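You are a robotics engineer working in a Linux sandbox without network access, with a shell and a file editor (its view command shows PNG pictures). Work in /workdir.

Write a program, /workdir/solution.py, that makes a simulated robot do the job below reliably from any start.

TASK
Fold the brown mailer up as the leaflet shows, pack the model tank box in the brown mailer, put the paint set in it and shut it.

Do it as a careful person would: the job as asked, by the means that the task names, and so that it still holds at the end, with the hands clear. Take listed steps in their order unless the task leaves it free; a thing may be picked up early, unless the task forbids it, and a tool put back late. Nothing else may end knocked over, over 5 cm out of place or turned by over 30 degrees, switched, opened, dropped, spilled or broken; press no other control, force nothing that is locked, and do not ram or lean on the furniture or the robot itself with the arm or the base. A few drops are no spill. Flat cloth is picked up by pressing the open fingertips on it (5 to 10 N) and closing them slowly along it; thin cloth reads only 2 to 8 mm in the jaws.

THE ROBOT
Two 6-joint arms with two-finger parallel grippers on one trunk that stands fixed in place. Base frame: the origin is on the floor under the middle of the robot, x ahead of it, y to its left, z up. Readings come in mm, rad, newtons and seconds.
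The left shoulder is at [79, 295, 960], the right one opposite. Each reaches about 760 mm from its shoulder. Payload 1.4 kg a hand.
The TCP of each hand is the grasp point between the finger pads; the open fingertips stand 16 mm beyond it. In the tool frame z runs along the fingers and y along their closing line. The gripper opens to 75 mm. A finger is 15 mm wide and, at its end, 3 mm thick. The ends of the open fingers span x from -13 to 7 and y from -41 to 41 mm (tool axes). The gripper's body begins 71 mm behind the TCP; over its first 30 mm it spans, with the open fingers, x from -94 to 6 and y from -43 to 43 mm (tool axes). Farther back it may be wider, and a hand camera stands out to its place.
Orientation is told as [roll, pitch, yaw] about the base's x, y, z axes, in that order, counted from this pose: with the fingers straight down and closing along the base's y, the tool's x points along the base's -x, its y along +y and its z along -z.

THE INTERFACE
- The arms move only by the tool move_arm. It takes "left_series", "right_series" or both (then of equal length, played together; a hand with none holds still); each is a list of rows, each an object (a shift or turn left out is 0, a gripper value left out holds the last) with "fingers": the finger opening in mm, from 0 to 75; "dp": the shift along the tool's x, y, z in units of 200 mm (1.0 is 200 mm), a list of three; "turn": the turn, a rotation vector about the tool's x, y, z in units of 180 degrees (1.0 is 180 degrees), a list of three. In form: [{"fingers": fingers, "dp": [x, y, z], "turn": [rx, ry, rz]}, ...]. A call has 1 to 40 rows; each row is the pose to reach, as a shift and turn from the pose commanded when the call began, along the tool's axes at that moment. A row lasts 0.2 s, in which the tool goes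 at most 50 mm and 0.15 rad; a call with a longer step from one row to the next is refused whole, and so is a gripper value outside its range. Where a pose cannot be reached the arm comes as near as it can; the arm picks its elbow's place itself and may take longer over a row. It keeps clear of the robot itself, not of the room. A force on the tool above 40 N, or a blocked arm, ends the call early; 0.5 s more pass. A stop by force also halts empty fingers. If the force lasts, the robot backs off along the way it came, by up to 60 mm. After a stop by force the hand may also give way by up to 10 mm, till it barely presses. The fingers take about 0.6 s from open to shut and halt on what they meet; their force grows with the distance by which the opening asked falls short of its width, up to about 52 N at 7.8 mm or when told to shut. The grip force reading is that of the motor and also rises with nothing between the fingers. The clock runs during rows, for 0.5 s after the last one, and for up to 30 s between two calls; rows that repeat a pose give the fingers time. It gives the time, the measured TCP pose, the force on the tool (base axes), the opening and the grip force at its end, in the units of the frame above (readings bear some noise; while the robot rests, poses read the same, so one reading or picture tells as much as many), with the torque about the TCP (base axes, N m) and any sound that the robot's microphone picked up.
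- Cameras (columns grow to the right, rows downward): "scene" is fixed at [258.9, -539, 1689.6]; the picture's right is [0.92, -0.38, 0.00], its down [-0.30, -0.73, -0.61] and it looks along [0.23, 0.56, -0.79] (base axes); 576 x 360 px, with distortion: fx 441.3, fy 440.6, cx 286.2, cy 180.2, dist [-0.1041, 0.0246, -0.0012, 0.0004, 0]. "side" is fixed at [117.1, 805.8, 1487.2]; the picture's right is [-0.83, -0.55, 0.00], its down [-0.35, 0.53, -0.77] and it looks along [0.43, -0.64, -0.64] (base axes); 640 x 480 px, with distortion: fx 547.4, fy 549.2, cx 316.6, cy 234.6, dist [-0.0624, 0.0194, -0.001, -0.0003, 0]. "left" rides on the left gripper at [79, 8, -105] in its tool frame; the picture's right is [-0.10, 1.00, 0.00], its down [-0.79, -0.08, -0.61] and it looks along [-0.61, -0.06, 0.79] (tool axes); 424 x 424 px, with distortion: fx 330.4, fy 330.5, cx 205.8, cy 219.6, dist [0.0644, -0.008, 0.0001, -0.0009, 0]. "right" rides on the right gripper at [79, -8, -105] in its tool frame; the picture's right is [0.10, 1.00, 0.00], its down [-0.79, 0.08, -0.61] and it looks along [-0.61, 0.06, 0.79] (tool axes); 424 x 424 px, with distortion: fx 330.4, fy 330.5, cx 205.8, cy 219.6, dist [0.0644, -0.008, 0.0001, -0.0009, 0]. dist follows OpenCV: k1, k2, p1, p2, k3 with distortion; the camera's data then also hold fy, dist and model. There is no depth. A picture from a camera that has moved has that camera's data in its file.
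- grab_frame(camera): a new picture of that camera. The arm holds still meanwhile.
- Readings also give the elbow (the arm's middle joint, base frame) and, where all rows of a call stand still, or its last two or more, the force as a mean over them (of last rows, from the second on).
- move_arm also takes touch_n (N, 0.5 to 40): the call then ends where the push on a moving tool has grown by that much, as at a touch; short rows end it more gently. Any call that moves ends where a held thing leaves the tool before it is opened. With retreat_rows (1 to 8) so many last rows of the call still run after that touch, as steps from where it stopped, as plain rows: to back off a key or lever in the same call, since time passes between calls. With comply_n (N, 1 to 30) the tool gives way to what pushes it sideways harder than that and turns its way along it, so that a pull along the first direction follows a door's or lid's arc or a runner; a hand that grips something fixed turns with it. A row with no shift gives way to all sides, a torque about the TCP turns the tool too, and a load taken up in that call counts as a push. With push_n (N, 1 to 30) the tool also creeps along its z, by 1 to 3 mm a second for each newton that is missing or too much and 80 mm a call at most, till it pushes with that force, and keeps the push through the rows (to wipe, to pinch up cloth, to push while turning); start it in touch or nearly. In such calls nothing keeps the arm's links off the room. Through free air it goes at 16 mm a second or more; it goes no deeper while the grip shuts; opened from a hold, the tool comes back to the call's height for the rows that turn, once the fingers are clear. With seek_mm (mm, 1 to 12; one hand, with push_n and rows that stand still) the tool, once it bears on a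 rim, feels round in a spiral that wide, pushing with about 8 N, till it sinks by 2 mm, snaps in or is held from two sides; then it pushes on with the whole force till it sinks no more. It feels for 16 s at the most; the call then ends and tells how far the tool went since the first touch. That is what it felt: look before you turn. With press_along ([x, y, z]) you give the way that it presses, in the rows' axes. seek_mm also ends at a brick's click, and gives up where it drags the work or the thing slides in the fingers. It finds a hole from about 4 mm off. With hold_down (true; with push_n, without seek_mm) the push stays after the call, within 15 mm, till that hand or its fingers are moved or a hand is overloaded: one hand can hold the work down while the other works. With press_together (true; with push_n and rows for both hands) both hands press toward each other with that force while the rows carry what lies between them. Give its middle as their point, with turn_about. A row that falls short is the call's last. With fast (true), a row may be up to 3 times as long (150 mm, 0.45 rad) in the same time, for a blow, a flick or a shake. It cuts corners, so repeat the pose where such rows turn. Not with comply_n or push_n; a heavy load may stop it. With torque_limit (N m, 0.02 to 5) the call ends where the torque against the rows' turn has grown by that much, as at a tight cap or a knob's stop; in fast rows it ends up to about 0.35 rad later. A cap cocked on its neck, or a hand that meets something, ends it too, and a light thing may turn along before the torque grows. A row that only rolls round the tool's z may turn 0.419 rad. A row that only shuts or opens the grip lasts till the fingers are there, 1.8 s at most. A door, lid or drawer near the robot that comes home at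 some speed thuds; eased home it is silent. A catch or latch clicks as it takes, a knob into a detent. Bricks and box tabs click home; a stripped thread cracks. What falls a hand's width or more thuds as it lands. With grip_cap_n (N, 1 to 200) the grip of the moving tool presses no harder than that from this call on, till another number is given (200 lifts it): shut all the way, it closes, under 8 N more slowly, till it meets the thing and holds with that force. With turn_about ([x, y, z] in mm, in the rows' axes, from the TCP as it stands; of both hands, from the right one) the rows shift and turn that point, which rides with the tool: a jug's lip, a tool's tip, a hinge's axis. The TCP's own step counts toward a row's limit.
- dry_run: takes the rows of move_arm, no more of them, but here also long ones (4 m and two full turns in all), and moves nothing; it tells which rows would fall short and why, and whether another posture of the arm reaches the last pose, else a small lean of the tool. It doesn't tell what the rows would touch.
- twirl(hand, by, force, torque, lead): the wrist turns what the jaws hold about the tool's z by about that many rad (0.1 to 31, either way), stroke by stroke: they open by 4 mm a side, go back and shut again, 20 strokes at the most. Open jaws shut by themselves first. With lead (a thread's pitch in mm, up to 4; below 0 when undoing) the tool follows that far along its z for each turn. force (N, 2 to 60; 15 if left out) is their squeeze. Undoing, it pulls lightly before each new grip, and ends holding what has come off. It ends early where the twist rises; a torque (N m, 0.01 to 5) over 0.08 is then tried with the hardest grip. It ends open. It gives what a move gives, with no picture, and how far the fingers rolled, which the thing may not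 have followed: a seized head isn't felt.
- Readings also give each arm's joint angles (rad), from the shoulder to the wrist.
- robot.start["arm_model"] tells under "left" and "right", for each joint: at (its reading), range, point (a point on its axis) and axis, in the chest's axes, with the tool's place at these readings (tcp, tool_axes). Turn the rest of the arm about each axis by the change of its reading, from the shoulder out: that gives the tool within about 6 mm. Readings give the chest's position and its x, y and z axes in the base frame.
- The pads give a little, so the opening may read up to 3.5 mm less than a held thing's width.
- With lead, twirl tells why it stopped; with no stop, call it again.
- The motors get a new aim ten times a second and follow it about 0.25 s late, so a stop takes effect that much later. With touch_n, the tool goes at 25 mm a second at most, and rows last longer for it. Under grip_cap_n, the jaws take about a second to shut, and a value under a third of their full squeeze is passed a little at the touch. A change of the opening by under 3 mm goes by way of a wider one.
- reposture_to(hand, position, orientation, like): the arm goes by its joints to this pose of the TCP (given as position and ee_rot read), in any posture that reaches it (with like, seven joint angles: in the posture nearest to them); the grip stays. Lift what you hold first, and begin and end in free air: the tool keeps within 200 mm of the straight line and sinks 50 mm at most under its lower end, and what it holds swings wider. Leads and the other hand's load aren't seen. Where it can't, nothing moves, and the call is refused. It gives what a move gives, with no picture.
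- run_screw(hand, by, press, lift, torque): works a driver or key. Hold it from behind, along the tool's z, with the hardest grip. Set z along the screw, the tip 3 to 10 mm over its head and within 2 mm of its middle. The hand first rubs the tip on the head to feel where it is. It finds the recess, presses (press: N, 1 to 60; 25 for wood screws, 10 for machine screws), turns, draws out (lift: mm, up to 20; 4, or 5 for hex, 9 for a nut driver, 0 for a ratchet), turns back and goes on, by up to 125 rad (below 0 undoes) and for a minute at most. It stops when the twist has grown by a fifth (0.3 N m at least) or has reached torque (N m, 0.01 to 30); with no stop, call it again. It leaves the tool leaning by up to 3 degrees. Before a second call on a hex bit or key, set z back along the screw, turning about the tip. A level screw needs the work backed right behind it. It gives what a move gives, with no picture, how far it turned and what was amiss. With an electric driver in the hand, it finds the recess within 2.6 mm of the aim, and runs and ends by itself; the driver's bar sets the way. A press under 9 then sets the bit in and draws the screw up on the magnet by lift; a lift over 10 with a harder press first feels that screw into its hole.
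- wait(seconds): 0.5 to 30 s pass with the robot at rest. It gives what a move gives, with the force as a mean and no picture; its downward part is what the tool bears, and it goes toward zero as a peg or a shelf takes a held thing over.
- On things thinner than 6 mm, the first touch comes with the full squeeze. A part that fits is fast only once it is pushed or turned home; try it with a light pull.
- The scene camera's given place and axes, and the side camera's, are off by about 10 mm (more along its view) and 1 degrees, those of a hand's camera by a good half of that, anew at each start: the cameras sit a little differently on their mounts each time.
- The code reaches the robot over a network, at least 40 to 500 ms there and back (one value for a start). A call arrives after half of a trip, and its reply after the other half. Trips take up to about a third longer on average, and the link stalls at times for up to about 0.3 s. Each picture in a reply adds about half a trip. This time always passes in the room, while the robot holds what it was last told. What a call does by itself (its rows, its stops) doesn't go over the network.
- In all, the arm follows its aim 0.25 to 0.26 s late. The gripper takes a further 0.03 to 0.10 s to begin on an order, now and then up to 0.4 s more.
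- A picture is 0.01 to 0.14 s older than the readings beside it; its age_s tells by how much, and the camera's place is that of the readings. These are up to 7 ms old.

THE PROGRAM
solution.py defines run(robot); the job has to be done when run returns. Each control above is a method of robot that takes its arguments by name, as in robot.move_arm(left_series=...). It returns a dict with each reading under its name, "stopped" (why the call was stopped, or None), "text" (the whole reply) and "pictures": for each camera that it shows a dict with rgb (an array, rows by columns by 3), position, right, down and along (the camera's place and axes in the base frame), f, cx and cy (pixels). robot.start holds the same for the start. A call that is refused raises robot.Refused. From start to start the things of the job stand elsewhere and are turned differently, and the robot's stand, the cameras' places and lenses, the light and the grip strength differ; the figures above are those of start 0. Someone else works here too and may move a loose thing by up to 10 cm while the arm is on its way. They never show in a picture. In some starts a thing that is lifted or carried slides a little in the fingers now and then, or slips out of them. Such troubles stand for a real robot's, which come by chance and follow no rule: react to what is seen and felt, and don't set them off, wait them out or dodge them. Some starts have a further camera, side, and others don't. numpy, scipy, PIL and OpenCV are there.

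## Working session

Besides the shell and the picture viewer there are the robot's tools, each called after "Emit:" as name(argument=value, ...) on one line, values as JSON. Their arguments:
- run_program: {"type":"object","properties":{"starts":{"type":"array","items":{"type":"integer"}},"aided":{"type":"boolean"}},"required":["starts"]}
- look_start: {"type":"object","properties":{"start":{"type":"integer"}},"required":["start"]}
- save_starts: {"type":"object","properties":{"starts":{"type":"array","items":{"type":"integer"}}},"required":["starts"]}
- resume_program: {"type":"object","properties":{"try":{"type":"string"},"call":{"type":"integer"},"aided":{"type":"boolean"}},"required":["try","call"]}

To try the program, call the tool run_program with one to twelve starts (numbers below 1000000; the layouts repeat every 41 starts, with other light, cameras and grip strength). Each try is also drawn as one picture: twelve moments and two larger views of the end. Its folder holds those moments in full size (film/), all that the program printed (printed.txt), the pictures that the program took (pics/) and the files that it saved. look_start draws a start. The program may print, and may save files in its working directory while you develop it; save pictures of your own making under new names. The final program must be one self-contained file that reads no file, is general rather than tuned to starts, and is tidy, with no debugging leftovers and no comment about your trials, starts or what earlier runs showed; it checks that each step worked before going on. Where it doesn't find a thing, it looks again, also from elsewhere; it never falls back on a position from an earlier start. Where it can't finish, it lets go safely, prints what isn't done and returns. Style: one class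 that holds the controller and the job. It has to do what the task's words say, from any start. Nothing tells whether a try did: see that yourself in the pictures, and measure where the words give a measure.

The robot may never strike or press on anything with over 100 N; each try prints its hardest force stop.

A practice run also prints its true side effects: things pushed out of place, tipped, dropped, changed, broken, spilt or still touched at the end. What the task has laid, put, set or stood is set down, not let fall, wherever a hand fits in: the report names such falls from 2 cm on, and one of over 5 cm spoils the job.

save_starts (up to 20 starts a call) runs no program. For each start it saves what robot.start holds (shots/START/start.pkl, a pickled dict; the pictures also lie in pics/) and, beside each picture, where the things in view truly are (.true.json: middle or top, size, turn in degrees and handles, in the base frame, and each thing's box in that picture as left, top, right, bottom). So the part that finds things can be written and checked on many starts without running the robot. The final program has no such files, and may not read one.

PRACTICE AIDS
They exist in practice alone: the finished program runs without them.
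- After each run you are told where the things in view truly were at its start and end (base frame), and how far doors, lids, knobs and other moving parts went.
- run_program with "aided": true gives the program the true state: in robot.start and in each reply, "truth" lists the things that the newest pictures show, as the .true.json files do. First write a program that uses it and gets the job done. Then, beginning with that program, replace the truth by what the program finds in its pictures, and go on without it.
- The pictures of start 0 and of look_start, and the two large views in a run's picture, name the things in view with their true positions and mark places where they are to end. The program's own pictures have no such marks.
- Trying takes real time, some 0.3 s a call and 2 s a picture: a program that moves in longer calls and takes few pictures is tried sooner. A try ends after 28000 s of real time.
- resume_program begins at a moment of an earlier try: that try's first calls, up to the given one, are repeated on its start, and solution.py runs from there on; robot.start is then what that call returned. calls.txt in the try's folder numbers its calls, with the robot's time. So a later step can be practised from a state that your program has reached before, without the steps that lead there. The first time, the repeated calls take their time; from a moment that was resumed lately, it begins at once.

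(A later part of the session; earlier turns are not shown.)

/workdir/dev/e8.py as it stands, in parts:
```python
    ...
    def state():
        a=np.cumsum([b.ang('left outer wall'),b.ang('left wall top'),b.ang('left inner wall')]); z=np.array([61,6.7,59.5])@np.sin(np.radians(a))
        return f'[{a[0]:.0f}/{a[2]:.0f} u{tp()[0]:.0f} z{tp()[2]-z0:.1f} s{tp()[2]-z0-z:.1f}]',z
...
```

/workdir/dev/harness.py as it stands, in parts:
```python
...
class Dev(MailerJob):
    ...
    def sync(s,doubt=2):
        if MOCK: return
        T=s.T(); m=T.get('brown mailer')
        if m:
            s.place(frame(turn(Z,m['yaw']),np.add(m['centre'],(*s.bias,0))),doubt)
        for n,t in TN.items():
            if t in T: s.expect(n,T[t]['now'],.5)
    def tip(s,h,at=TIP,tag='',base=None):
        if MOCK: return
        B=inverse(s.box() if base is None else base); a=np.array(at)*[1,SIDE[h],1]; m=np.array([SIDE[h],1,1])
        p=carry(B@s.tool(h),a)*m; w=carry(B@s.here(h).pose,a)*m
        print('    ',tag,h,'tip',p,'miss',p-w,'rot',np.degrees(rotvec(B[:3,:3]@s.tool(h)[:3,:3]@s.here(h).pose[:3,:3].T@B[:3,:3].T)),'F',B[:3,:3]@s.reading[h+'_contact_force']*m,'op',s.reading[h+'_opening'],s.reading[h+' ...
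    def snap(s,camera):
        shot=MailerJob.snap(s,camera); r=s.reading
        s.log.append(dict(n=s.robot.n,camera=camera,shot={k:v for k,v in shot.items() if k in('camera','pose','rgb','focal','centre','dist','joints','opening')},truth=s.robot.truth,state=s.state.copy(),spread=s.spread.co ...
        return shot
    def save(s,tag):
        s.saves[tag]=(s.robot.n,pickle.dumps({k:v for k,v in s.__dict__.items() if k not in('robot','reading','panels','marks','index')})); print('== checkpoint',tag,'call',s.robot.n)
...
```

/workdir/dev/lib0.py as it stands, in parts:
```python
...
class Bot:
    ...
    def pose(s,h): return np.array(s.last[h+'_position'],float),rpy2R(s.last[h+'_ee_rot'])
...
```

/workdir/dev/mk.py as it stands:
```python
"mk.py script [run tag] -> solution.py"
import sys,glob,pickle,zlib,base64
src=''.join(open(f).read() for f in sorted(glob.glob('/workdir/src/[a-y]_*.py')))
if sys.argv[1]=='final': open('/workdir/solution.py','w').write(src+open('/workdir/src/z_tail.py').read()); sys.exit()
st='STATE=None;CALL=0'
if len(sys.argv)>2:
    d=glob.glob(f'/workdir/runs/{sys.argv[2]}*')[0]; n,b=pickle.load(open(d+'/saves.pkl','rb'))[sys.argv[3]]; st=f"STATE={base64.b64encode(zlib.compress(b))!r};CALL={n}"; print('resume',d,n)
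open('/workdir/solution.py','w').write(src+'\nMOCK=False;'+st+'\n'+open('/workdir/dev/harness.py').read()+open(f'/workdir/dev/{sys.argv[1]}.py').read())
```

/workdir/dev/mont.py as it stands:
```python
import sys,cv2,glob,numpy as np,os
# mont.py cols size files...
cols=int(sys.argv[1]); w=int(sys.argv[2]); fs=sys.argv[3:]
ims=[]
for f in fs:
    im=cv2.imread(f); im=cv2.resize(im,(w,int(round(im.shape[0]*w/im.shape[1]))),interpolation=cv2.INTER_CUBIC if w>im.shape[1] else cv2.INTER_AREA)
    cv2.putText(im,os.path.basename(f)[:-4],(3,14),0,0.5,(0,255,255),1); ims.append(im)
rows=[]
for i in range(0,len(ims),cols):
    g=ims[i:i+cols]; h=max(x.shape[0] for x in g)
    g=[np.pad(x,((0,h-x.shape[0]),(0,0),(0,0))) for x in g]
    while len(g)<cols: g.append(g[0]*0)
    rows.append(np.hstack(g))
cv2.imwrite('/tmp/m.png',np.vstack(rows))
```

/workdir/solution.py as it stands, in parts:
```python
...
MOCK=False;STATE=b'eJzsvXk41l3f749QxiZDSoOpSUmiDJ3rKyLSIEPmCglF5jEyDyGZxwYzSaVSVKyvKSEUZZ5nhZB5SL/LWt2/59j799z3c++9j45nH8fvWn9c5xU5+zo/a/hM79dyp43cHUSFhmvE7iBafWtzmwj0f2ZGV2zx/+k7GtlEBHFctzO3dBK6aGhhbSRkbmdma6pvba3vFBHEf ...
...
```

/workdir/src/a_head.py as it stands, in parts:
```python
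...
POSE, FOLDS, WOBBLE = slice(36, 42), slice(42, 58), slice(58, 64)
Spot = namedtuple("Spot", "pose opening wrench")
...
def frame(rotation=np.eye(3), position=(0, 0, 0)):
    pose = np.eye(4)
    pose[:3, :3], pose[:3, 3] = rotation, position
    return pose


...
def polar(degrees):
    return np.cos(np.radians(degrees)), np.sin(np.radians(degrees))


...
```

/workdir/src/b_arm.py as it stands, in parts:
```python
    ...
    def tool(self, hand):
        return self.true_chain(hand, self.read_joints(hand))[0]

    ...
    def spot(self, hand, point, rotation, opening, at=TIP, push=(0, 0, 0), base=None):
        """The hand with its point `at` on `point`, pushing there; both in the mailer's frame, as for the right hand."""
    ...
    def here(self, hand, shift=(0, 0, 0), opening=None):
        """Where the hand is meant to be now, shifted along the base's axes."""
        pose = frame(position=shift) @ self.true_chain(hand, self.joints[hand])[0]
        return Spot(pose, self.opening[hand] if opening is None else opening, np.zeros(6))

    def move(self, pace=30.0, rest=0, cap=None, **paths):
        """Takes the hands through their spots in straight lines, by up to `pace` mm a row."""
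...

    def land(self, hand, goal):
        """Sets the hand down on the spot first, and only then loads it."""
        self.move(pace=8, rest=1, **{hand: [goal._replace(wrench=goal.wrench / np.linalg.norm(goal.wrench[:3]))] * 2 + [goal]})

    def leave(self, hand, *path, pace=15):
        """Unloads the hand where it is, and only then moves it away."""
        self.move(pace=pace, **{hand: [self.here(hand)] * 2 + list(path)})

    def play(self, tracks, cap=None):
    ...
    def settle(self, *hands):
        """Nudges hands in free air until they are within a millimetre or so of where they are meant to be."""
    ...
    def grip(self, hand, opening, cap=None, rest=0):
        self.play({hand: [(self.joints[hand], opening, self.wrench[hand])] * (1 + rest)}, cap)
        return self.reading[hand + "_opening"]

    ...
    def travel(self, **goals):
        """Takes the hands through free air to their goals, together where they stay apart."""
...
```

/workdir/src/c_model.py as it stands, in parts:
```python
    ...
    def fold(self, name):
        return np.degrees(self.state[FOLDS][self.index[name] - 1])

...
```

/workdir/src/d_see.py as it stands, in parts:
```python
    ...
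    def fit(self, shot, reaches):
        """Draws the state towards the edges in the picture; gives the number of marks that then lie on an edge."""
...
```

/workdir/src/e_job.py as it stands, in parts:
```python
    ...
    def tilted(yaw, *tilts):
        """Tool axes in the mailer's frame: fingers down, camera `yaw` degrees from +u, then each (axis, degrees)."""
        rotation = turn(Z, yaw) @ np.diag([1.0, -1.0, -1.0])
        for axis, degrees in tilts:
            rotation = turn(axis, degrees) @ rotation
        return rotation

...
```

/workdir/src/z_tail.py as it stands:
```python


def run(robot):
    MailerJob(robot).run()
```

```bash
cd /workdir; ls runs/024_start6/pics; python3 dev/mont.py 3 500 $(ls runs/024_start6/pics/*.png | tail -9)
```

```text
036_side.json
036_side.png
040_right.json
040_right.png
046_right.json
046_right.png
050_side.json
050_side.png
052_right.json
052_right.png
057_right.json
057_right.png
062_right.json
062_right.png
064_right.json
064_right.png
068_side.json
068_side.png
```

View /tmp/m.png

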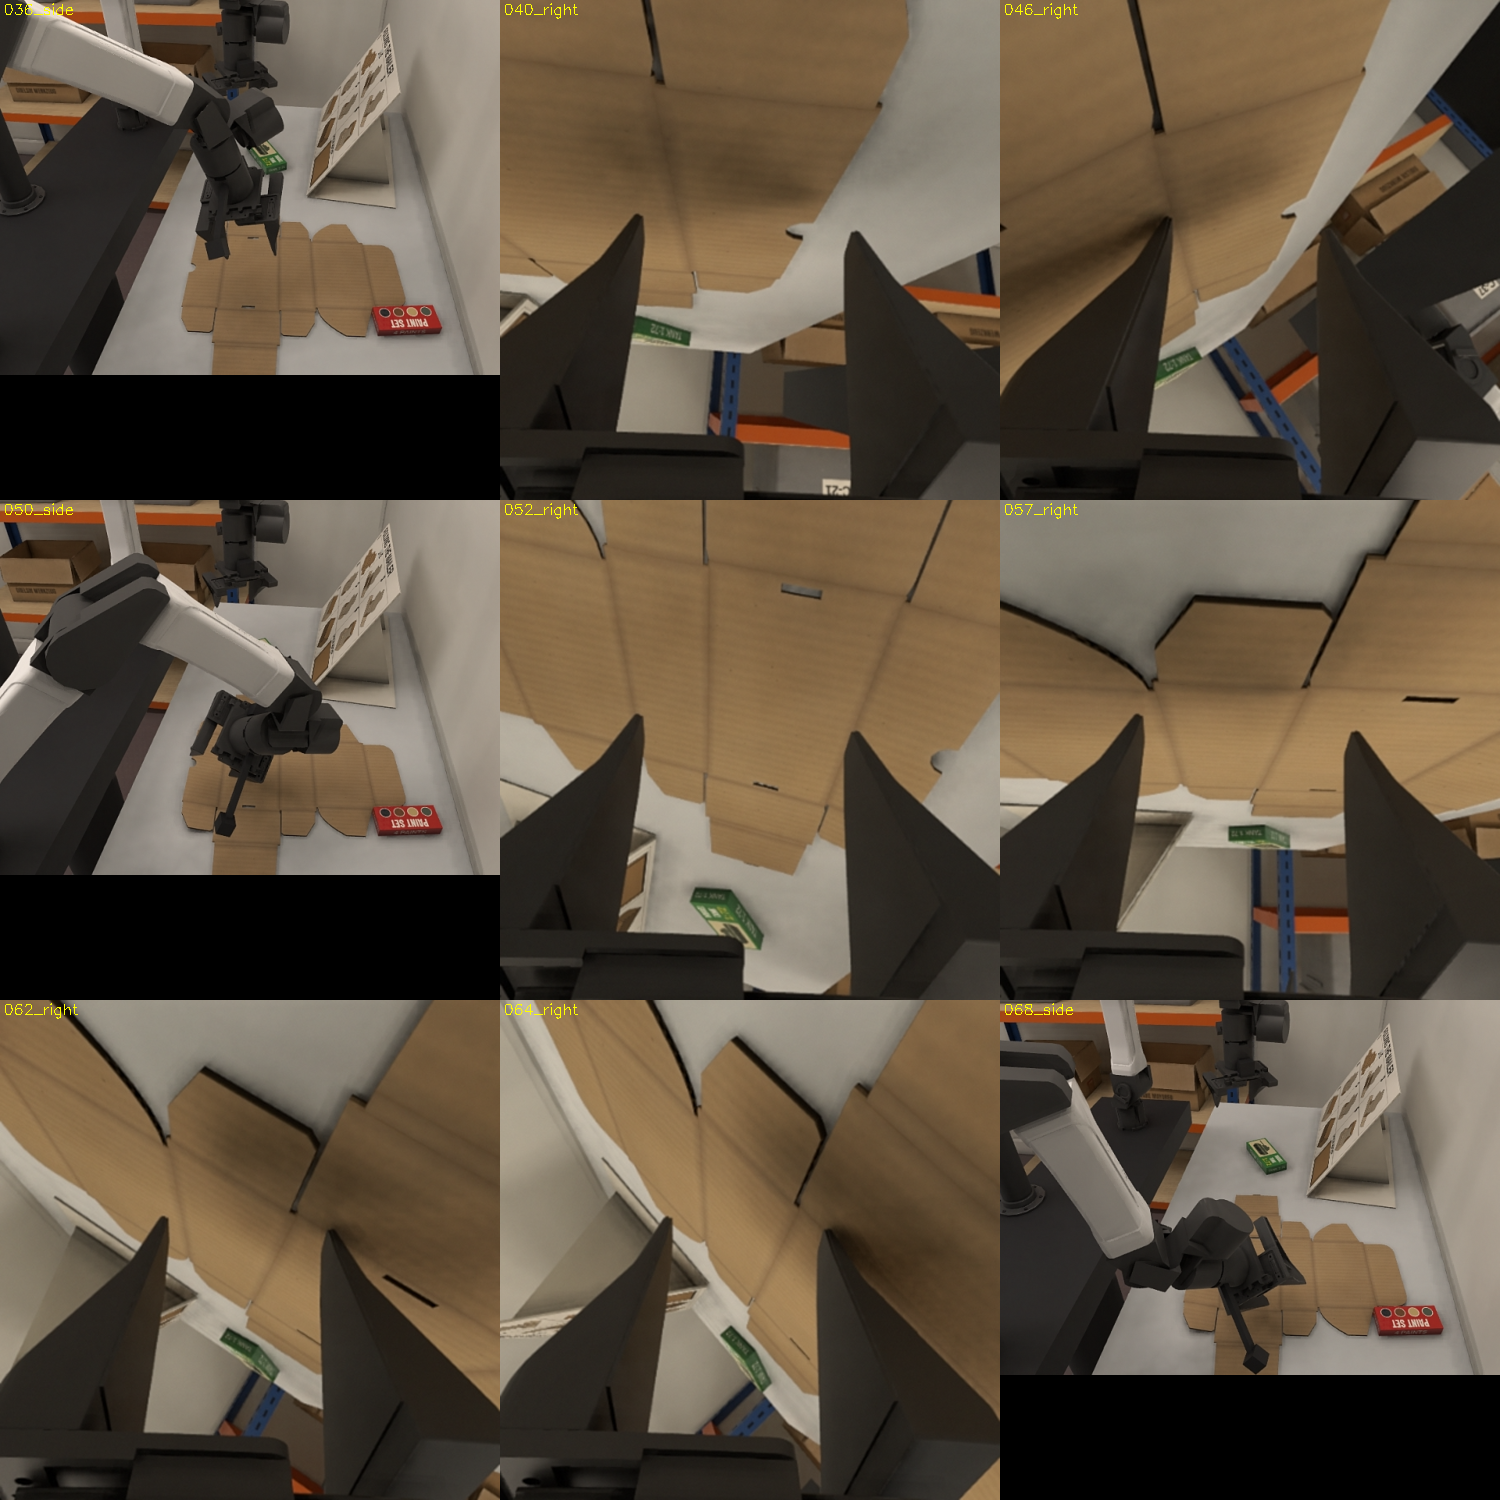

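```bash
cd /workdir; cat > dev/s2.py <<'E'
def pinch(d,h,p,way,pitch,rolls,cap=12,F=12,r0=-2):
    "way=-1 front, +1 back"
    R=d.tilted(0,(V,pitch),(U,r0*way)); at=(6,37.5*way,15); p=np.array(p,float)
    d.travel(**{h:d.spot(h,p+[0,0,20],R,75,at)}); d.settle(h)
    d.land(h,d.spot(h,p,R,75,at,push=(0,0,-F))); d.tip(h,at,'press')
    g=d.grip(h,55,cap=cap); d.tip(h,at,'shut')
    if MOCK: g=67
    at=(6,g/2*way,15)
    for a in rolls:
        d.move(**{h:d.spot(h,p,d.tilted(0,(V,pitch),(U,a*way)),55,at,push=(0,0,-F))}); d.tip(h,at,f'roll{a}'); d.st('roll',h)
        if d.reading[h+'_opening']<57 and not MOCK: break
    d.grip(h,75); d.leave(h,d.here(h,(0,0,30)))
def script(d):
    h='right'
    d.travel(**{h:d.spot(h,(70,0,110),d.tilted(0,(V,10),(U,15)),75)})
    n=d.fit(d.snap(h),(15,8,5,3,3))
    pinch(d,h,(94,40,3),1,35,(0,3,7,12,18,26,35,45,55),cap=9,F=18); d.st('free','side'); d.sync()
    pinch(d,h,(40,-43,3),-1,35,(10,20,30,40),cap=9,F=18); d.st('free','side'); d.sync()
    d.save('b1')
E
python3 dev/mk.py s2 024 f1; python3 dev/mock.py | tail -3
```

```text
resume /workdir/runs/024_start6 39
pinch:689 r n1 J5:16    fing base:-2 
leave:209 r n7 J5:11    fing base:-2 
== checkpoint b1 call 39
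```

Emit:
resume_program(try="024_start6", call=39, aided=true)

```text
start 6: the program ran to its end; ended at 84 s after 20 calls; force stops 1, the hardest at 40 N; side effects: mailer is still touched; picture: runs/025_start6/film.png
truly, at the start (base frame, mm): brown mailer middle [359.0, -21.0, 751.0], turned -83.0 degrees; model tank box middle [369.0, 354.0, 760.0], turned -59.0 degrees; brown mailer inside top [363.0, -20.0, 753.0], turned -83.0 degrees; paint set middle [631.0, -86.0, 758.0], turned -169.0 degrees; brown mailer left wall top middle [342.0, 131.0, 751.0], turned to -0.0 degrees (shut 90.0, open 0.0); brown mailer right front ear middle [292.0, -137.0, 751.0], turned to -0.0 degrees (shut 90.0, open 0.0); brown mailer left inner wall middle [338.0, 164.0, 751.0], turned to -0.0 degrees (shut 90.0, open 0.0); brown mailer left outer wall middle [346.0, 97.0, 751.0], turned to 0.0 degrees (shut 90.0, open 0.0); brown mailer right outer wall middle [373.0, -139.0, 751.0], turned to 0.0 degrees (shut 90.0, open 0.0); brown mailer left front ear middle [267.0, 77.0, 751.0], turned to -0.0 degrees (shut 90.0, open 0.0); brown mailer front wall middle [278.0, -30.0, 751.0], turned to 0.0 degrees (shut 90.0, open 0.0); brown mailer right wall top middle [377.0, -173.0, 751.0], turned to -0.0 degrees (shut 90.0, open 0.0); brown mailer right inner wall middle [381.0, -206.0, 751.0], turned to -0.0 degrees (shut 90.0, open 0.0); brown mailer left back ear middle [427.0, 95.0, 751.0], turned to 0.0 degrees (shut 90.0, open 0.0); brown mailer right back ear middle [452.0, -119.0, 751.0], turned to 0.0 degrees (shut 90.0, open 0.0); brown mailer back wall middle [441.0, -12.0, 751.0], turned to -0.0 degrees (shut 90.0, open 0.0)
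truly, at the end (base frame, mm): brown mailer middle [388.0, -8.0, 752.0], turned -85.0 degrees; model tank box middle [369.0, 354.0, 760.0], turned -59.0 degrees; brown mailer inside top [392.0, -8.0, 753.0], turned -85.0 degrees; paint set middle [651.0, -89.0, 758.0], turned -171.0 degrees; brown mailer front wall middle [307.0, -15.0, 758.0], turned to 12.2 degrees (shut 90.0, open 0.0); brown mailer right front ear middle [317.0, -122.0, 758.0], turned to 0.1 degrees (shut 90.0, open 0.0); brown mailer right outer wall middle [398.0, -127.0, 752.0], turned to 0.3 degrees (shut 90.0, open 0.0); brown mailer right wall top middle [401.0, -160.0, 752.0], turned to 0.0 degrees (shut 90.0, open 0.0); brown mailer left front ear middle [300.0, 93.0, 758.0], turned to 0.1 degrees (shut 90.0, open 0.0); brown mailer right inner wall middle [403.0, -193.0, 752.0], turned to -0.0 degrees (shut 90.0, open 0.0); brown mailer back wall middle [470.0, -1.0, 752.0], turned to -0.0 degrees (shut 90.0, open 0.0); brown mailer right back ear middle [477.0, -108.0, 752.0], turned to 0.7 degrees (shut 90.0, open 0.0); brown mailer left outer wall middle [378.0, 111.0, 752.0], turned to 0.0 degrees (shut 90.0, open 0.0); brown mailer left wall top middle [376.0, 144.0, 752.0], turned to -0.0 degrees (shut 90.0, open 0.0); brown mailer left back ear middle [460.0, 106.0, 752.0], turned to 0.0 degrees (shut 90.0, open 0.0); brown mailer left inner wall middle [373.0, 177.0, 752.0], turned to -0.0 degrees (shut 90.0, open 0.0)
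truly, parts that move: brown mailer left wall top turns from 90 (shut) to 0 (open) degrees: -0 at the start, -0 to -0 on the way, -0 at the end; brown mailer right front ear turns from 90 (shut) to 0 (open) degrees: -0 at the start, -0 to 0.1 on the way, 0.1 at the end; brown mailer left inner wall turns from 90 (shut) to 0 (open) degrees: -0 at the start, -0 to -0 on the way, -0 at the end; brown mailer left outer wall turns from 90 (shut) to 0 (open) degrees: 0 at the start, 0 to 0.2 on the way, 0 at the end; brown mailer right outer wall turns from 90 (shut) to 0 (open) degrees: 0 at the start, 0 to 0.3 on the way, 0.3 at the end; brown mailer left front ear turns from 90 (shut) to 0 (open) degrees: -0 at the start, -0 to 0.1 on the way, 0.1 at the end; brown mailer front wall turns from 90 (shut) to 0 (open) degrees: 0 at the start, 0 to 12.2 on the way, 12.2 at the end; brown mailer right wall top turns from 90 (shut) to 0 (open) degrees: -0 at the start, -0 to -0 on the way, 0 at the end
     press right tip [98.7 36.5 -0.4] miss [ 4.7 -3.4 -3.4] rot [-0.1 -1.   0.5] F [ 1.2 -4.3 22.4] op 74.8 0.0
     shut right tip [97.7 37.9 -0.4] miss [ 3.7 -2.1 -3.4] rot [ 0.  -0.8  0.7] F [-0.1 -1.4 22.1] op 70.9 7.6
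     roll0 right tip [96.9 39.3 -0. ] miss [ 2.9 -0.7 -3. ] rot [ 0.5 -0.2  0.7] F [ 1.6  2.4 19. ] op 70.5 7.6
[48 t72] roll ([387.0, -11.0, 752.0], -85.0, 0) front=12.2 back=3.1
     roll3 right tip [96.6 39.1  0.4] miss [ 2.6 -0.9 -2.6] rot [0.4 0.3 0.5] F [ 1.6  2.8 19.6] op 70.3 7.1
[50 t73] roll ([387.0, -11.0, 752.0], -85.0, 0) front=12.2 back=5.2 rbe=2.1
     roll7 right tip [96.5 32.4 -0.5] miss [ 2.5 -7.6 -3.5] rot [-1.4  0.3 -0.2] F [ 1.5  0.1 20. ] op 56.5 0.1
[52 t75] roll ([388.0, -11.0, 752.0], -85.0, 0) front=12.2
[55 t78] free ([387.0, -10.0, 752.0], -85.0, 0) front=12.2
     press right tip [ 46.1 -52.2  -2.8] miss [ 6.1 -9.2 -5.8] rot [-1.4 -1.   0.1] F [ 2.9 -2.3 24.8] op 75.0 0.1
  TXT 59 stops so far: 1, the hardest at 40 N
  TXT 59 stopped in row 1 (right hand): the force on the tool passed its limit at 40 N (the readings are from after the stop); the commanded pose is now the measured one
TROUBLE a move was cut short: stopped in row 1 (right hand): the force on the tool passed its limit at 40 N (the readings are from after the stop); the commanded pose is now the measured one
  File "solution.py", line 695, in script
    pinch(d,h,(40,-43,3),-1,35,(10,20,30,40),cap=9,F=18); d.st('free','side'); d.sync()
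    ~~~~~^^^^^^^^^^^^^^^^^^^^^^^^^^^^^^^^^^^^^^^^^^^^^^^
  File "solution.py", line 683, in pinch
    g=d.grip(h,55,cap=cap); d.tip(h,at,'shut')
  File "solution.py", line 274, in grip
    self.play({hand: [(self.joints[hand], opening, self.wrench[hand])] * (1 + rest)}, cap)
    ~~~~~~~~~^^^^^^^^^^^^^^^^^^^^^^^^^^^^^^^^^^^^^^^^^^^^^^^^^^^^^^^^^^^^^^^^^^^^^^^^^^^^^

[59 t84] at trouble ([388.0, -8.0, 752.0], -85.0, 0) front=12.2
real s 59
```

```bash
cd /workdir; python3 - <<'E'
p='src/b_arm.py'; s=open(p).read()
a=s.index('    def land('); b=s.index('    def leave(')
s=s[:a]+'''    def land(self, hand, goal):
        """Sets the hand down on the spot first and only then loads it; gives by how much higher it came to rest."""
        self.move(pace=8, rest=1, **{hand: Spot(frame(position=-4 * Z) @ goal.pose, goal.opening, np.zeros(6))})
        rise = float(np.clip(self.tool(hand)[2, 3] - goal.pose[2, 3], -4, 4))
        self.move(rest=1, **{hand: goal._replace(pose=frame(position=rise * Z) @ goal.pose)})
        return rise

'''+s[b:]
open(p,'w').write(s)
E
cat > dev/s2.py <<'E'
def pinch(d,h,p,way,pitch,rolls,cap=12,F=12,r0=-2,yaw=0):
    "way=-1 front, +1 back"
    rot=lambda a:d.tilted(0,(V,pitch),(Z,yaw),(U,a*way))
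    at=(5,37.5*way,15.3); p=np.array(p,float)
    d.travel(**{h:d.spot(h,p+[0,0,20],rot(r0),75,at)}); d.settle(h)
    p[2]+=d.land(h,d.spot(h,p,rot(r0),75,at,push=(0,0,-F))); d.tip(h,at,f'press {p[2]:.1f}')
    g=d.grip(h,55,cap=cap); d.tip(h,at,'shut')
    if MOCK: g=67
    at=(5,g/2*way,15.3)
    for a in rolls:
        d.move(**{h:d.spot(h,p,rot(a),55,at,push=(0,0,-F))}); d.tip(h,at,f'roll{a}'); d.st('roll',h)
        if d.reading[h+'_opening']<57 and not MOCK: break
    d.grip(h,75); d.leave(h,d.here(h,(0,0,30)))
def script(d):
    h='right'
    d.travel(**{h:d.spot(h,(70,0,110),d.tilted(0,(V,10),(U,15)),75)})
    n=d.fit(d.snap(h),(15,8,5,3,3))
    pinch(d,h,(93,38.5,3),1,12,(3,10,20,35,55),cap=11,F=12,yaw=-4); d.st('free','side'); d.sync()
    pinch(d,h,(40,-43,3),-1,30,(10,20,30,40),cap=9,F=12,r0=-1); d.st('free','side'); d.sync()
    d.save('b1')
E
python3 dev/mk.py s2 024 f1; python3 dev/mock.py | head -12
```

```text
resume /workdir/runs/024_start6 39
script:696 r n8 J5:22    fing  
pinch:685 r n7 J5:33    fing  
land:205 r n4 J5:35    fing base:-3,ro:-2,rw:0,back:2 
land:207 r n3 J5:37    fing base:-3,ro:-2,rw:0,back:2 
pinch:687 r n1 J5:37    fing base:-3,ro:-1,rbe:-1,back:1 
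pinch:691 r n1 J5:46    fing base:-2,ro:-2,rbe:-1,back:2 
pinch:691 r n2 J5:52    fing ro:-2,base:-2,rbe:3,back:5 
pinch:691 r n2 J7:54    fing ro:-3,base:-1 
pinch:691 r n3 J4:52    fing ro:-3,base:-1 
pinch:691 r n3 J4:36    fing ro:-2,base:-0 
pinch:693 r n1 J4:36    fing base:-3,ro:-2 
leave:212 r n6 J4:35    fing base:-3,ro:-2 
```

Emit:
resume_program(try="024_start6", call=39, aided=true)

```text
start 6: the program ran to its end; ended at 91 s after 24 calls; force stops 0; side effects: none; picture: runs/026_start6/film.png
truly, at the start (base frame, mm): brown mailer middle [359.0, -21.0, 751.0], turned -83.0 degrees; model tank box middle [369.0, 354.0, 760.0], turned -59.0 degrees; brown mailer inside top [363.0, -20.0, 753.0], turned -83.0 degrees; paint set middle [631.0, -86.0, 758.0], turned -169.0 degrees; brown mailer left wall top middle [342.0, 131.0, 751.0], turned to -0.0 degrees (shut 90.0, open 0.0); brown mailer right front ear middle [292.0, -137.0, 751.0], turned to -0.0 degrees (shut 90.0, open 0.0); brown mailer left inner wall middle [338.0, 164.0, 751.0], turned to -0.0 degrees (shut 90.0, open 0.0); brown mailer left outer wall middle [346.0, 97.0, 751.0], turned to 0.0 degrees (shut 90.0, open 0.0); brown mailer right outer wall middle [373.0, -139.0, 751.0], turned to 0.0 degrees (shut 90.0, open 0.0); brown mailer left front ear middle [267.0, 77.0, 751.0], turned to -0.0 degrees (shut 90.0, open 0.0); brown mailer front wall middle [278.0, -30.0, 751.0], turned to 0.0 degrees (shut 90.0, open 0.0); brown mailer right wall top middle [377.0, -173.0, 751.0], turned to -0.0 degrees (shut 90.0, open 0.0); brown mailer right inner wall middle [381.0, -206.0, 751.0], turned to -0.0 degrees (shut 90.0, open 0.0); brown mailer left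 back ear middle [427.0, 95.0, 751.0], turned to 0.0 degrees (shut 90.0, open 0.0); brown mailer right back ear middle [452.0, -119.0, 751.0], turned to 0.0 degrees (shut 90.0, open 0.0); brown mailer back wall middle [441.0, -12.0, 751.0], turned to -0.0 degrees (shut 90.0, open 0.0)
truly, at the end (base frame, mm): brown mailer middle [388.0, -9.0, 752.0], turned -85.0 degrees; model tank box middle [369.0, 354.0, 760.0], turned -59.0 degrees; brown mailer inside top [392.0, -9.0, 753.0], turned -85.0 degrees; paint set middle [651.0, -89.0, 758.0], turned -171.0 degrees; brown mailer front wall middle [307.0, -16.0, 758.0], turned to 12.0 degrees (shut 90.0, open 0.0); brown mailer right front ear middle [318.0, -123.0, 758.0], turned to 0.1 degrees (shut 90.0, open 0.0); brown mailer right outer wall middle [398.0, -128.0, 752.0], turned to 0.1 degrees (shut 90.0, open 0.0); brown mailer right wall top middle [401.0, -162.0, 752.0], turned to 0.0 degrees (shut 90.0, open 0.0); brown mailer left front ear middle [299.0, 91.0, 758.0], turned to 0.1 degrees (shut 90.0, open 0.0); brown mailer back wall middle [470.0, -2.0, 752.0], turned to -0.0 degrees (shut 90.0, open 0.0); brown mailer right inner wall middle [404.0, -195.0, 752.0], turned to 0.0 degrees (shut 90.0, open 0.0); brown mailer right back ear middle [478.0, -109.0, 752.0], turned to 0.1 degrees (shut 90.0, open 0.0); brown mailer left outer wall middle [377.0, 109.0, 752.0], turned to 0.1 degrees (shut 90.0, open 0.0); brown mailer left wall top middle [375.0, 143.0, 752.0], turned to -0.0 degrees (shut 90.0, open 0.0); brown mailer left back ear middle [459.0, 105.0, 752.0], turned to 0.0 degrees (shut 90.0, open 0.0); brown mailer left inner wall middle [372.0, 176.0, 752.0], turned to -0.0 degrees (shut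 90.0, open 0.0)
truly, parts that move: brown mailer left wall top turns from 90 (shut) to 0 (open) degrees: -0 at the start, -0 to -0 on the way, -0 at the end; brown mailer right front ear turns from 90 (shut) to 0 (open) degrees: -0 at the start, -0 to 0.1 on the way, 0.1 at the end; brown mailer left inner wall turns from 90 (shut) to 0 (open) degrees: -0 at the start, -0 to -0 on the way, -0 at the end; brown mailer left outer wall turns from 90 (shut) to 0 (open) degrees: 0 at the start, 0 to 0.2 on the way, 0.1 at the end; brown mailer right outer wall turns from 90 (shut) to 0 (open) degrees: 0 at the start, 0 to 0.1 on the way, 0.1 at the end; brown mailer left front ear turns from 90 (shut) to 0 (open) degrees: -0 at the start, -0 to 0.1 on the way, 0.1 at the end; brown mailer front wall turns from 90 (shut) to 0 (open) degrees: 0 at the start, 0 to 26.2 on the way, 12 at the end; brown mailer right wall top turns from 90 (shut) to 0 (open) degrees: -0 at the start, -0 to -0 on the way, 0 at the end
     press 2.9 right tip [93.3 39.1  1. ] miss [ 0.3  0.6 -1.9] rot [0.2 0.  0.1] F [-1.4  3.  10.9] op 74.8 0.0
     shut right tip [93.8 38.   1.3] miss [ 0.8 -0.5 -1.6] rot [ 0.  -0.   0.1] F [-1.1  1.2 11.2] op 70.8 8.8
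     roll3 right tip [92.4 39.2  1.7] miss [-0.6  0.7 -1.1] rot [0.1 0.4 0.2] F [-1.3  4.5 11.5] op 70.7 8.2
[49 t73] roll ([386.0, -10.0, 752.0], -85.0, 0) front=12.2 back=6.3
     roll10 right tip [92.3 36.3  1. ] miss [-0.7 -2.2 -1.8] rot [0.1 0.1 0.1] F [ 0.4  0.4 10.7] op 56.2 0.0
[51 t75] roll ([386.0, -11.0, 752.0], -85.0, 0) front=12.2
[54 t78] free ([385.0, -11.0, 752.0], -85.0, 0) front=12.2
     press 4.7 right tip [ 41.9 -44.6   2.5] miss [ 1.8 -1.5 -2.1] rot [-0.3 -0.5 -0.3] F [-0.4 -0.4 10.4] op 75.1 0.0
     shut right tip [ 41.8 -45.2   3.2] miss [ 1.8 -2.1 -1.4] rot [-0.5 -0.5 -0.3] F [-0.3  0.6 10.7] op 56.9 4.4
     roll10 right tip [ 42.2 -51.2   3.6] miss [ 2.2 -8.2 -1.1] rot [-1.4 -0.8 -0.1] F [ 0.6 -3.8 14.6] op 56.7 4.3
[60 t88] roll ([386.0, -10.0, 751.0], -85.0, 0) front=26.2
[63 t91] free ([388.0, -9.0, 752.0], -85.0, 0) front=12.0
== checkpoint b1 call 63
real s 79
```

```bash
cd /workdir; cat > dev/common.py <<'E'
def pinch(d,h,p,way,pitch,rolls,cap=12,F=12,r0=-2,yaw=0):
    "way=-1 front, +1 back"
    rot=lambda a:d.tilted(0,(V,pitch),(Z,yaw),(U,a*way))
    at=(5,37.5*way,15.3); p=np.array(p,float)
    d.travel(**{h:d.spot(h,p+[0,0,20],rot(r0),75,at)}); d.settle(h)
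    p[2]+=d.land(h,d.spot(h,p,rot(r0),75,at,push=(0,0,-F))); d.tip(h,at,f'press {p[2]:.1f}')
    g=d.grip(h,55,cap=cap); d.tip(h,at,'shut')
    if MOCK: g=67
    at=(5,g/2*way,15.3)
    for a in rolls:
        d.move(**{h:d.spot(h,p,rot(a),55,at,push=(0,0,-F))}); d.tip(h,at,f'roll{a}'); d.st('roll',h)
        if d.reading[h+'_opening']<57 and not MOCK: break
    d.grip(h,75); d.leave(h,d.here(h,(0,0,30)))
def lookflat(d,h):
    d.travel(**{h:d.spot(h,(70,0,110),d.tilted(0,(V,10),(U,15)),75)})
    n=d.fit(d.snap(h),(15,8,5,3,3)); print('fit',n,d.state[POSE][3:],np.degrees(d.state[38]))
E
sed -i "s#open('/workdir/dev/harness.py').read()+#open('/workdir/dev/harness.py').read()+open('/workdir/dev/common.py').read()+#" dev/mk.py
cat > dev/s2.py <<'E'
def script(d):
    h='right'
    lookflat(d,h)
    pinch(d,h,(93,38.5,3),1,12,(3,7,12,20,35,55),cap=22,F=14,yaw=-4); d.st('free','side'); d.sync()
    R=d.tilted(0,(V,20)); p=np.array([40,-44,3.]); at=lambda g:(5,-g/2,15.3)
    d.travel(**{h:d.spot(h,p+[0,0,25],R,75,at(75))}); d.settle(h)
    p[2]+=d.land(h,d.spot(h,p,R,75,at(75),push=(0,0,-8))); d.tip(h,at(75),f'press {p[2]:.1f}')
    for g in (60,45,30,15,0):
        d.move(pace=4,cap=25,**{h:d.spot(h,p,R,g,at(g),push=(0,0,-8))}); d.tip(h,at(g),f'g{g}'); d.st('close',h)
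    for a in (12,24):
        d.move(**{h:d.spot(h,p+[0,-6,0],d.tilted(0,(V,20),(U,-a)),0,at(0),push=(0,0,-6))}); d.tip(h,at(0),f'a{a}'); d.st('bend',h)
    d.st('bend','side')
    d.grip(h,50); d.leave(h,d.here(h,(0,0,80))); d.st('free','side')
    d.save('b1')
E
python3 dev/mk.py s2 024 f1; python3 dev/mock.py | tail -14
```

```text
resume /workdir/runs/024_start6 39
leave:212 r n6 J4:35    fing base:-3,ro:-2 
script:702 r n15 J4:36    fing  
land:205 r n5 J4:56    fing base:-2 
land:207 r n2 J4:56    fing base:-2 
script:705 r n2 J4:57    fing front:-4,base:-2 
script:705 r n2 J4:58    fing front:-3,base:-2 
script:705 r n2 J4:60    fing front:-3,base:-2 
script:705 r n2 J7:62    fing front:-3,base:-2 
script:705 r n2 J7:61    fing base:-2,front:-0 
script:707 r n2 J5:47    fing base:-2,front:-2 
script:707 r n2 J5:29    fing base:-2,front:-2 
script:709 r n1 J5:29    fing base:-4,front:1 
leave:212 r n8 J5:15    fing base:-4,front:1 
== checkpoint b1 call 39
```

Emit:
resume_program(try="024_start6", call=39, aided=true)

```text
start 6: the program ran to its end; ended at 91 s after 33 calls; force stops 0; side effects: none; picture: runs/027_start6/film.png
truly, at the start (base frame, mm): brown mailer middle [359.0, -21.0, 751.0], turned -83.0 degrees; model tank box middle [369.0, 354.0, 760.0], turned -59.0 degrees; brown mailer inside top [363.0, -20.0, 753.0], turned -83.0 degrees; paint set middle [631.0, -86.0, 758.0], turned -169.0 degrees; brown mailer left wall top middle [342.0, 131.0, 751.0], turned to -0.0 degrees (shut 90.0, open 0.0); brown mailer right front ear middle [292.0, -137.0, 751.0], turned to -0.0 degrees (shut 90.0, open 0.0); brown mailer left inner wall middle [338.0, 164.0, 751.0], turned to -0.0 degrees (shut 90.0, open 0.0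); brown mailer left outer wall middle [346.0, 97.0, 751.0], turned to 0.0 degrees (shut 90.0, open 0.0); brown mailer right outer wall middle [373.0, -139.0, 751.0], turned to 0.0 degrees (shut 90.0, open 0.0); brown mailer left front ear middle [267.0, 77.0, 751.0], turned to -0.0 degrees (shut 90.0, open 0.0); brown mailer front wall middle [278.0, -30.0, 751.0], turned to 0.0 degrees (shut 90.0, open 0.0); brown mailer right wall top middle [377.0, -173.0, 751.0], turned to -0.0 degrees (shut 90.0, open 0.0); brown mailer right inner wall middle [381.0, -206.0, 751.0], turned to -0.0 degrees (shut 90.0, open 0.0); brown mailer left back ear middle [427.0, 95.0, 751.0], turned to 0.0 degrees (shut 90.0, open 0.0); brown mailer right back ear middle [452.0, -119.0, 751.0], turned to 0.0 degrees (shut 90.0, open 0.0); brown mailer back wall middle [441.0, -12.0, 751.0], turned to -0.0 degrees (shut 90.0, open 0.0)
truly, at the end (base frame, mm): brown mailer middle [395.0, -8.0, 752.0], turned -87.0 degrees; model tank box middle [369.0, 354.0, 760.0], turned -59.0 degrees; brown mailer inside top [399.0, -8.0, 753.0], turned -87.0 degrees; paint set middle [659.0, -91.0, 758.0], turned -172.0 degrees; brown mailer front wall middle [315.0, -12.0, 759.0], turned to 14.4 degrees (shut 90.0, open 0.0); brown mailer right front ear middle [321.0, -120.0, 759.0], turned to 0.1 degrees (shut 90.0, open 0.0); brown mailer right outer wall middle [401.0, -127.0, 752.0], turned to 0.8 degrees (shut 90.0, open 0.0); brown mailer right wall top middle [403.0, -161.0, 753.0], turned to 0.1 degrees (shut 90.0, open 0.0); brown mailer left front ear middle [310.0, 95.0, 759.0], turned to 0.1 degrees (shut 90.0, open 0.0); brown mailer back wall middle [477.0, -4.0, 752.0], turned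 to -0.5 degrees (shut 90.0, open 0.0); brown mailer right back ear middle [481.0, -112.0, 752.0], turned to 0.8 degrees (shut 90.0, open 0.0); brown mailer right inner wall middle [404.0, -194.0, 753.0], turned to 0.1 degrees (shut 90.0, open 0.0); brown mailer left outer wall middle [389.0, 110.0, 752.0], turned to 0.4 degrees (shut 90.0, open 0.0); brown mailer left wall top middle [388.0, 144.0, 752.0], turned to -0.1 degrees (shut 90.0, open 0.0); brown mailer left back ear middle [470.0, 103.0, 752.0], turned to 0.0 degrees (shut 90.0, open 0.0); brown mailer left inner wall middle [386.0, 177.0, 752.0], turned to -0.0 degrees (shut 90.0, open 0.0)
truly, parts that move: brown mailer left wall top turns from 90 (shut) to 0 (open) degrees: -0 at the start, -0.1 to -0 on the way, -0.1 at the end; brown mailer right front ear turns from 90 (shut) to 0 (open) degrees: -0 at the start, -0 to 0.1 on the way, 0.1 at the end; brown mailer left inner wall turns from 90 (shut) to 0 (open) degrees: -0 at the start, -0 to -0 on the way, -0 at the end; brown mailer left outer wall turns from 90 (shut) to 0 (open) degrees: 0 at the start, 0 to 0.4 on the way, 0.4 at the end; brown mailer right outer wall turns from 90 (shut) to 0 (open) degrees: 0 at the start, 0 to 0.8 on the way, 0.8 at the end; brown mailer left front ear turns from 90 (shut) to 0 (open) degrees: -0 at the start, -0 to 0.1 on the way, 0.1 at the end; brown mailer front wall turns from 90 (shut) to 0 (open) degrees: 0 at the start, 0 to 45 on the way, 14.4 at the end; brown mailer right wall top turns from 90 (shut) to 0 (open) degrees: -0 at the start, -0 to 0.1 on the way, 0.1 at the end
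fit 273 [386.6  -6.9 750. ] -84.35191934580645
     press 2.5 right tip [93.2 37.9  1. ] miss [ 0.2 -0.6 -1.5] rot [ 0.  -0.   0.1] F [ 0.1 -1.9 14. ] op 74.8 0.1
     shut right tip [93.4 42.9  1. ] miss [ 0.4  4.4 -1.4] rot [0.9 0.  0.2] F [-0.3  1.2 15.5] op 55.9 3.0
     roll3 right tip [92.5 50.8  1. ] miss [-0.5 12.3 -1.5] rot [2.5 0.2 0.4] F [-1.2  3.7 15. ] op 55.6 2.7
[48 t68] roll ([384.0, -10.0, 752.0], -85.0, 0) front=12.2 back=7.1 rbe=3.9
[51 t72] free ([381.0, -10.0, 752.0], -86.0, 0) front=12.2 rbe=0.8
     press 3.7 right tip [ 40.2 -46.9   3.4] miss [ 0.2 -2.9 -0.3] rot [-0.3 -0.3 -0.1] F [-1.1  1.4  6.5] op 74.9 0.5
     g60 right tip [ 41.4 -50.4   3.5] miss [ 1.4 -6.4 -0.3] rot [-1.1 -0.5  0.2] F [ 1.8 -2.9 11.2] op 61.1 2.6
[56 t78] close ([380.0, -10.0, 752.0], -86.0, 0) front=13.3 rbe=0.8
     g45 right tip [ 41.  -58.7   4.9] miss [  1.  -14.7   1.2] rot [-2.8 -0.6  0.6] F [ 2.  -7.3 20.2] op 53.5 24.0
[58 t79] close ([381.0, -10.0, 752.0], -86.0, 0) front=17.0 rbe=0.8
     g30 right tip [ 41.2 -67.9   6.8] miss [  1.2 -23.9   3.1] rot [-4.6 -0.6  0.8] F [ 0.3 -7.7 16.7] op 48.7 20.8
[60 t80] close ([382.0, -10.0, 751.0], -86.0, 0) front=19.2 rbe=0.8
     g15 right tip [ 40.1 -66.3   7.9] miss [  0.1 -22.2   4.2] rot [-4.8 -0.1  0.5] F [ 1.1 -6.4 16.2] op 47.0 23.1
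[62 t82] close ([392.0, -9.0, 751.0], -87.0, 0) front=20.0 rbe=0.8
     g0 right tip [ 40.3 -73.2   9. ] miss [  0.3 -29.2   5.3] rot [-5.7 -0.3  0.5] F [-0.3 -8.5 17.2] op 46.6 23.2
[64 t83] close ([392.0, -9.0, 751.0], -87.0, 0) front=21.0 rbe=0.8
     a12 right tip [ 39.6 -71.1  15.7] miss [ -0.4 -21.1  12. ] rot [-4.3 -0.1  0.7] F [ 0.1 -5.1 16.1] op 45.1 24.6
[66 t85] bend ([392.0, -9.0, 751.0], -87.0, 0) front=32.2 rbe=0.8
     a24 right tip [ 39.9 -67.3  23.4] miss [ -0.1 -17.3  19.7] rot [-4.   0.1  0.2] F [ 0.5 -1.7 15.8] op 41.6 24.4
[68 t87] bend ([393.0, -9.0, 751.0], -87.0, 0) front=45.0 rbe=0.8
[69 t87] bend ([393.0, -9.0, 751.0], -87.0, 0) front=45.0 rbe=0.8
[72 t90] free ([395.0, -8.0, 752.0], -87.0, 0) front=14.4 rbe=0.8 ro=0.8
== checkpoint b1 call 72
real s 85
```

```bash
cd /workdir; cat >> dev/common.py <<'E'
def fw(u,r,a,off=0):
    c,s=polar(a); return np.array([u,-51.5-r*c-off*s,1.5+r*s-off*c])
def fork(d,h,u=40,pitch=15,lean=42):
    a0=d.fold('front'); R=d.tilted(0,(V,pitch),(U,lean)); top=90-lean
    depth=min(25,(fw(u,60.3,a0,1.5)[2]-2)/np.cos(np.radians(lean)))
    at=lambda g:(5,g/2,15.3); r=60.3
    P=lambda a:fw(u,60.3,a,1.5)-depth*np.array([0,-np.sin(np.radians(lean)),np.cos(np.radians(lean))])
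    d.travel(**{h:d.spot(h,P(a0)+[0,-18,22],R,40,at(40))})
    d.move(pace=10,**{h:d.spot(h,P(a0)+[0,-16,0],R,40,at(40))}); d.settle(h); d.tip(h,at(40),'before')
    d.move(pace=6,**{h:[d.spot(h,P(a0)+[0,1,0],R,40,at(40)),d.spot(h,P(a0)+[0,2,0],R,22,at(22))]}); d.tip(h,at(22),'under'); d.st('under',h)
    gs=lambda a:3+depth*np.tan(np.radians(top-a))
    d.move(pace=8,cap=15,rest=2,**{h:[d.spot(h,P(a),R,0,at(gs(a))) for a in np.linspace(a0,top,4)]}); d.tip(h,at(3),'forked'); d.st('forked',h)
    d.grip(h,0,cap=200); d.tip(h,at(3),'firm')
    return 60.3-depth
def sandwich(d,h,u,r,a,pitch,F=3,g=0):
    return d.spot(h,fw(u,r,a),d.tilted(0,(V,pitch),(U,90-a)),g,(5,0,15.3),push=(0,0,-F))
E
cat > dev/s2.py <<'E'
def script(d):
    h='right'
    lookflat(d,h)
    r=fork(d,h,pitch=20)
    for A in ((60,75,90),(105,120)):
        d.move(**{h:[sandwich(d,h,40,r,a,20) for a in A]}); d.tip(h,(5,0,15.3),f'a{A}'); d.st('bend',h)
    d.st('bend','side'); d.save('held')
    d.move(**{h:[sandwich(d,h,40,r,a,20,0) for a in (105,90)]}); d.grip(h,40); d.leave(h,d.here(h,(0,0,50))); d.st('free','side'); d.sync()
    d.save('b1')
E
python3 dev/mk.py s2 024 f1; python3 dev/mock.py | tail -14
```

```text
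resume /workdir/runs/024_start6 39
lookflat:695 r n8 J5:22    fing  
fit 200 [388.   -7.5 750. ] -85.0
fork:704 r n16 J4:21 room-18   fing  
fork:705 r n3 J4:21 room-35   fing  
fork:706 r n5 J4:22 room-35   fing front:-3 
fork:708 r n9 J4:22 room-35   fing front:-3 
fork:709 r n1 J4:24 room-20   fing  
script:718 r n8 J4:28 room-2   fing  
script:718 r n6 J5:7    fing  
== checkpoint held call 39
script:720 r n6 J5:16    fing  
script:720 r n1 J5:54    fing  
leave:212 r n6 J5:44    fing  
== checkpoint b1 call 39
```

Emit:
resume_program(try="024_start6", call=39, aided=true)

```text
start 6: the program ran to its end; ended at 63 s after 3 calls; force stops 0; side effects: none; picture: runs/028_start6/film.png
truly, at the start (base frame, mm): brown mailer middle [359.0, -21.0, 751.0], turned -83.0 degrees; model tank box middle [369.0, 354.0, 760.0], turned -59.0 degrees; brown mailer inside top [363.0, -20.0, 753.0], turned -83.0 degrees; paint set middle [631.0, -86.0, 758.0], turned -169.0 degrees; brown mailer left wall top middle [342.0, 131.0, 751.0], turned to -0.0 degrees (shut 90.0, open 0.0); brown mailer right front ear middle [292.0, -137.0, 751.0], turned to -0.0 degrees (shut 90.0, open 0.0); brown mailer left inner wall middle [338.0, 164.0, 751.0], turned to -0.0 degrees (shut 90.0, open 0.0); brown mailer left outer wall middle [346.0, 97.0, 751.0], turned to 0.0 degrees (shut 90.0, open 0.0); brown mailer right outer wall middle [373.0, -139.0, 751.0], turned to 0.0 degrees (shut 90.0, open 0.0); brown mailer left front ear middle [267.0, 77.0, 751.0], turned to -0.0 degrees (shut 90.0, open 0.0); brown mailer front wall middle [278.0, -30.0, 751.0], turned to 0.0 degrees (shut 90.0, open 0.0); brown mailer right wall top middle [377.0, -173.0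, 751.0], turned to -0.0 degrees (shut 90.0, open 0.0); brown mailer right inner wall middle [381.0, -206.0, 751.0], turned to -0.0 degrees (shut 90.0, open 0.0); brown mailer left back ear middle [427.0, 95.0, 751.0], turned to 0.0 degrees (shut 90.0, open 0.0); brown mailer right back ear middle [452.0, -119.0, 751.0], turned to 0.0 degrees (shut 90.0, open 0.0); brown mailer back wall middle [441.0, -12.0, 751.0], turned to -0.0 degrees (shut 90.0, open 0.0)
truly, at the end (base frame, mm): brown mailer middle [386.0, -10.0, 752.0], turned -85.0 degrees; model tank box middle [369.0, 354.0, 760.0], turned -59.0 degrees; brown mailer inside top [390.0, -10.0, 753.0], turned -85.0 degrees; paint set middle [649.0, -89.0, 758.0], turned -171.0 degrees; brown mailer front wall middle [305.0, -18.0, 758.0], turned to 12.2 degrees (shut 90.0, open 0.0); brown mailer right front ear middle [316.0, -124.0, 758.0], turned to 0.1 degrees (shut 90.0, open 0.0); brown mailer right outer wall middle [396.0, -129.0, 752.0], turned to 0.1 degrees (shut 90.0, open 0.0); brown mailer left front ear middle [297.0, 90.0, 758.0], turned to 0.1 degrees (shut 90.0, open 0.0); brown mailer right wall top middle [399.0, -163.0, 752.0], turned to -0.0 degrees (shut 90.0, open 0.0); brown mailer right inner wall middle [402.0, -195.0, 752.0], turned to -0.0 degrees (shut 90.0, open 0.0); brown mailer left outer wall middle [375.0, 108.0, 752.0], turned to 0.2 degrees (shut 90.0, open 0.0); brown mailer back wall middle [468.0, -3.0, 752.0], turned to -0.0 degrees (shut 90.0, open 0.0); brown mailer right back ear middle [475.0, -110.0, 752.0], turned to 0.1 degrees (shut 90.0, open 0.0); brown mailer left inner wall middle [369.0, 175.0, 752.0], turned to -0.0 degrees (shut 90.0, open 0.0);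 brown mailer left wall top middle [372.0, 142.0, 752.0], turned to -0.0 degrees (shut 90.0, open 0.0); brown mailer left back ear middle [456.0, 104.0, 752.0], turned to 0.0 degrees (shut 90.0, open 0.0)
truly, parts that move: brown mailer left wall top turns from 90 (shut) to 0 (open) degrees: -0 at the start, -0 to -0 on the way, -0 at the end; brown mailer right front ear turns from 90 (shut) to 0 (open) degrees: -0 at the start, -0 to 0.1 on the way, 0.1 at the end; brown mailer left inner wall turns from 90 (shut) to 0 (open) degrees: -0 at the start, -0 to -0 on the way, -0 at the end; brown mailer left outer wall turns from 90 (shut) to 0 (open) degrees: 0 at the start, 0 to 0.2 on the way, 0.2 at the end; brown mailer right outer wall turns from 90 (shut) to 0 (open) degrees: 0 at the start, 0 to 0.1 on the way, 0.1 at the end; brown mailer left front ear turns from 90 (shut) to 0 (open) degrees: -0 at the start, -0 to 0.1 on the way, 0.1 at the end; brown mailer front wall turns from 90 (shut) to 0 (open) degrees: 0 at the start, 0 to 12.2 on the way, 12.2 at the end; brown mailer right wall top turns from 90 (shut) to 0 (open) degrees: -0 at the start, -0 to -0 on the way, -0 at the end
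fit 271 [387.  -7. 750.] -84.45753666357216
  TXT 42 right hand out of reach, approached as far as the arm can: row 13 (row 13: the arm would meet the robot's body; short by 18.0 mm and 0.017 rad)
TROUBLE a move was cut short: a pose was out of reach
  File "solution.py", line 716, in script
    r=fork(d,h,pitch=20)
  File "solution.py", line 704, in fork
    d.travel(**{h:d.spot(h,P(a0)+[0,-18,22],R,40,at(40))})
    ~~~~~~~~^^^^^^^^^^^^^^^^^^^^^^^^^^^^^^^^^^^^^^^^^^^^^^
  File "solution.py", line 377, in travel
    self.play({hand: track + track[-1:] for hand, track in tracks.items()})
    ~~~~~~~~~^^^^^^^^^^^^^^^^^^^^^^^^^^^^^^^^^^^^^^^^^^^^^^^^^^^^^^^^^^^^^^

[42 t63] at trouble ([386.0, -10.0, 752.0], -85.0, 0) front=12.2
real s 11
```

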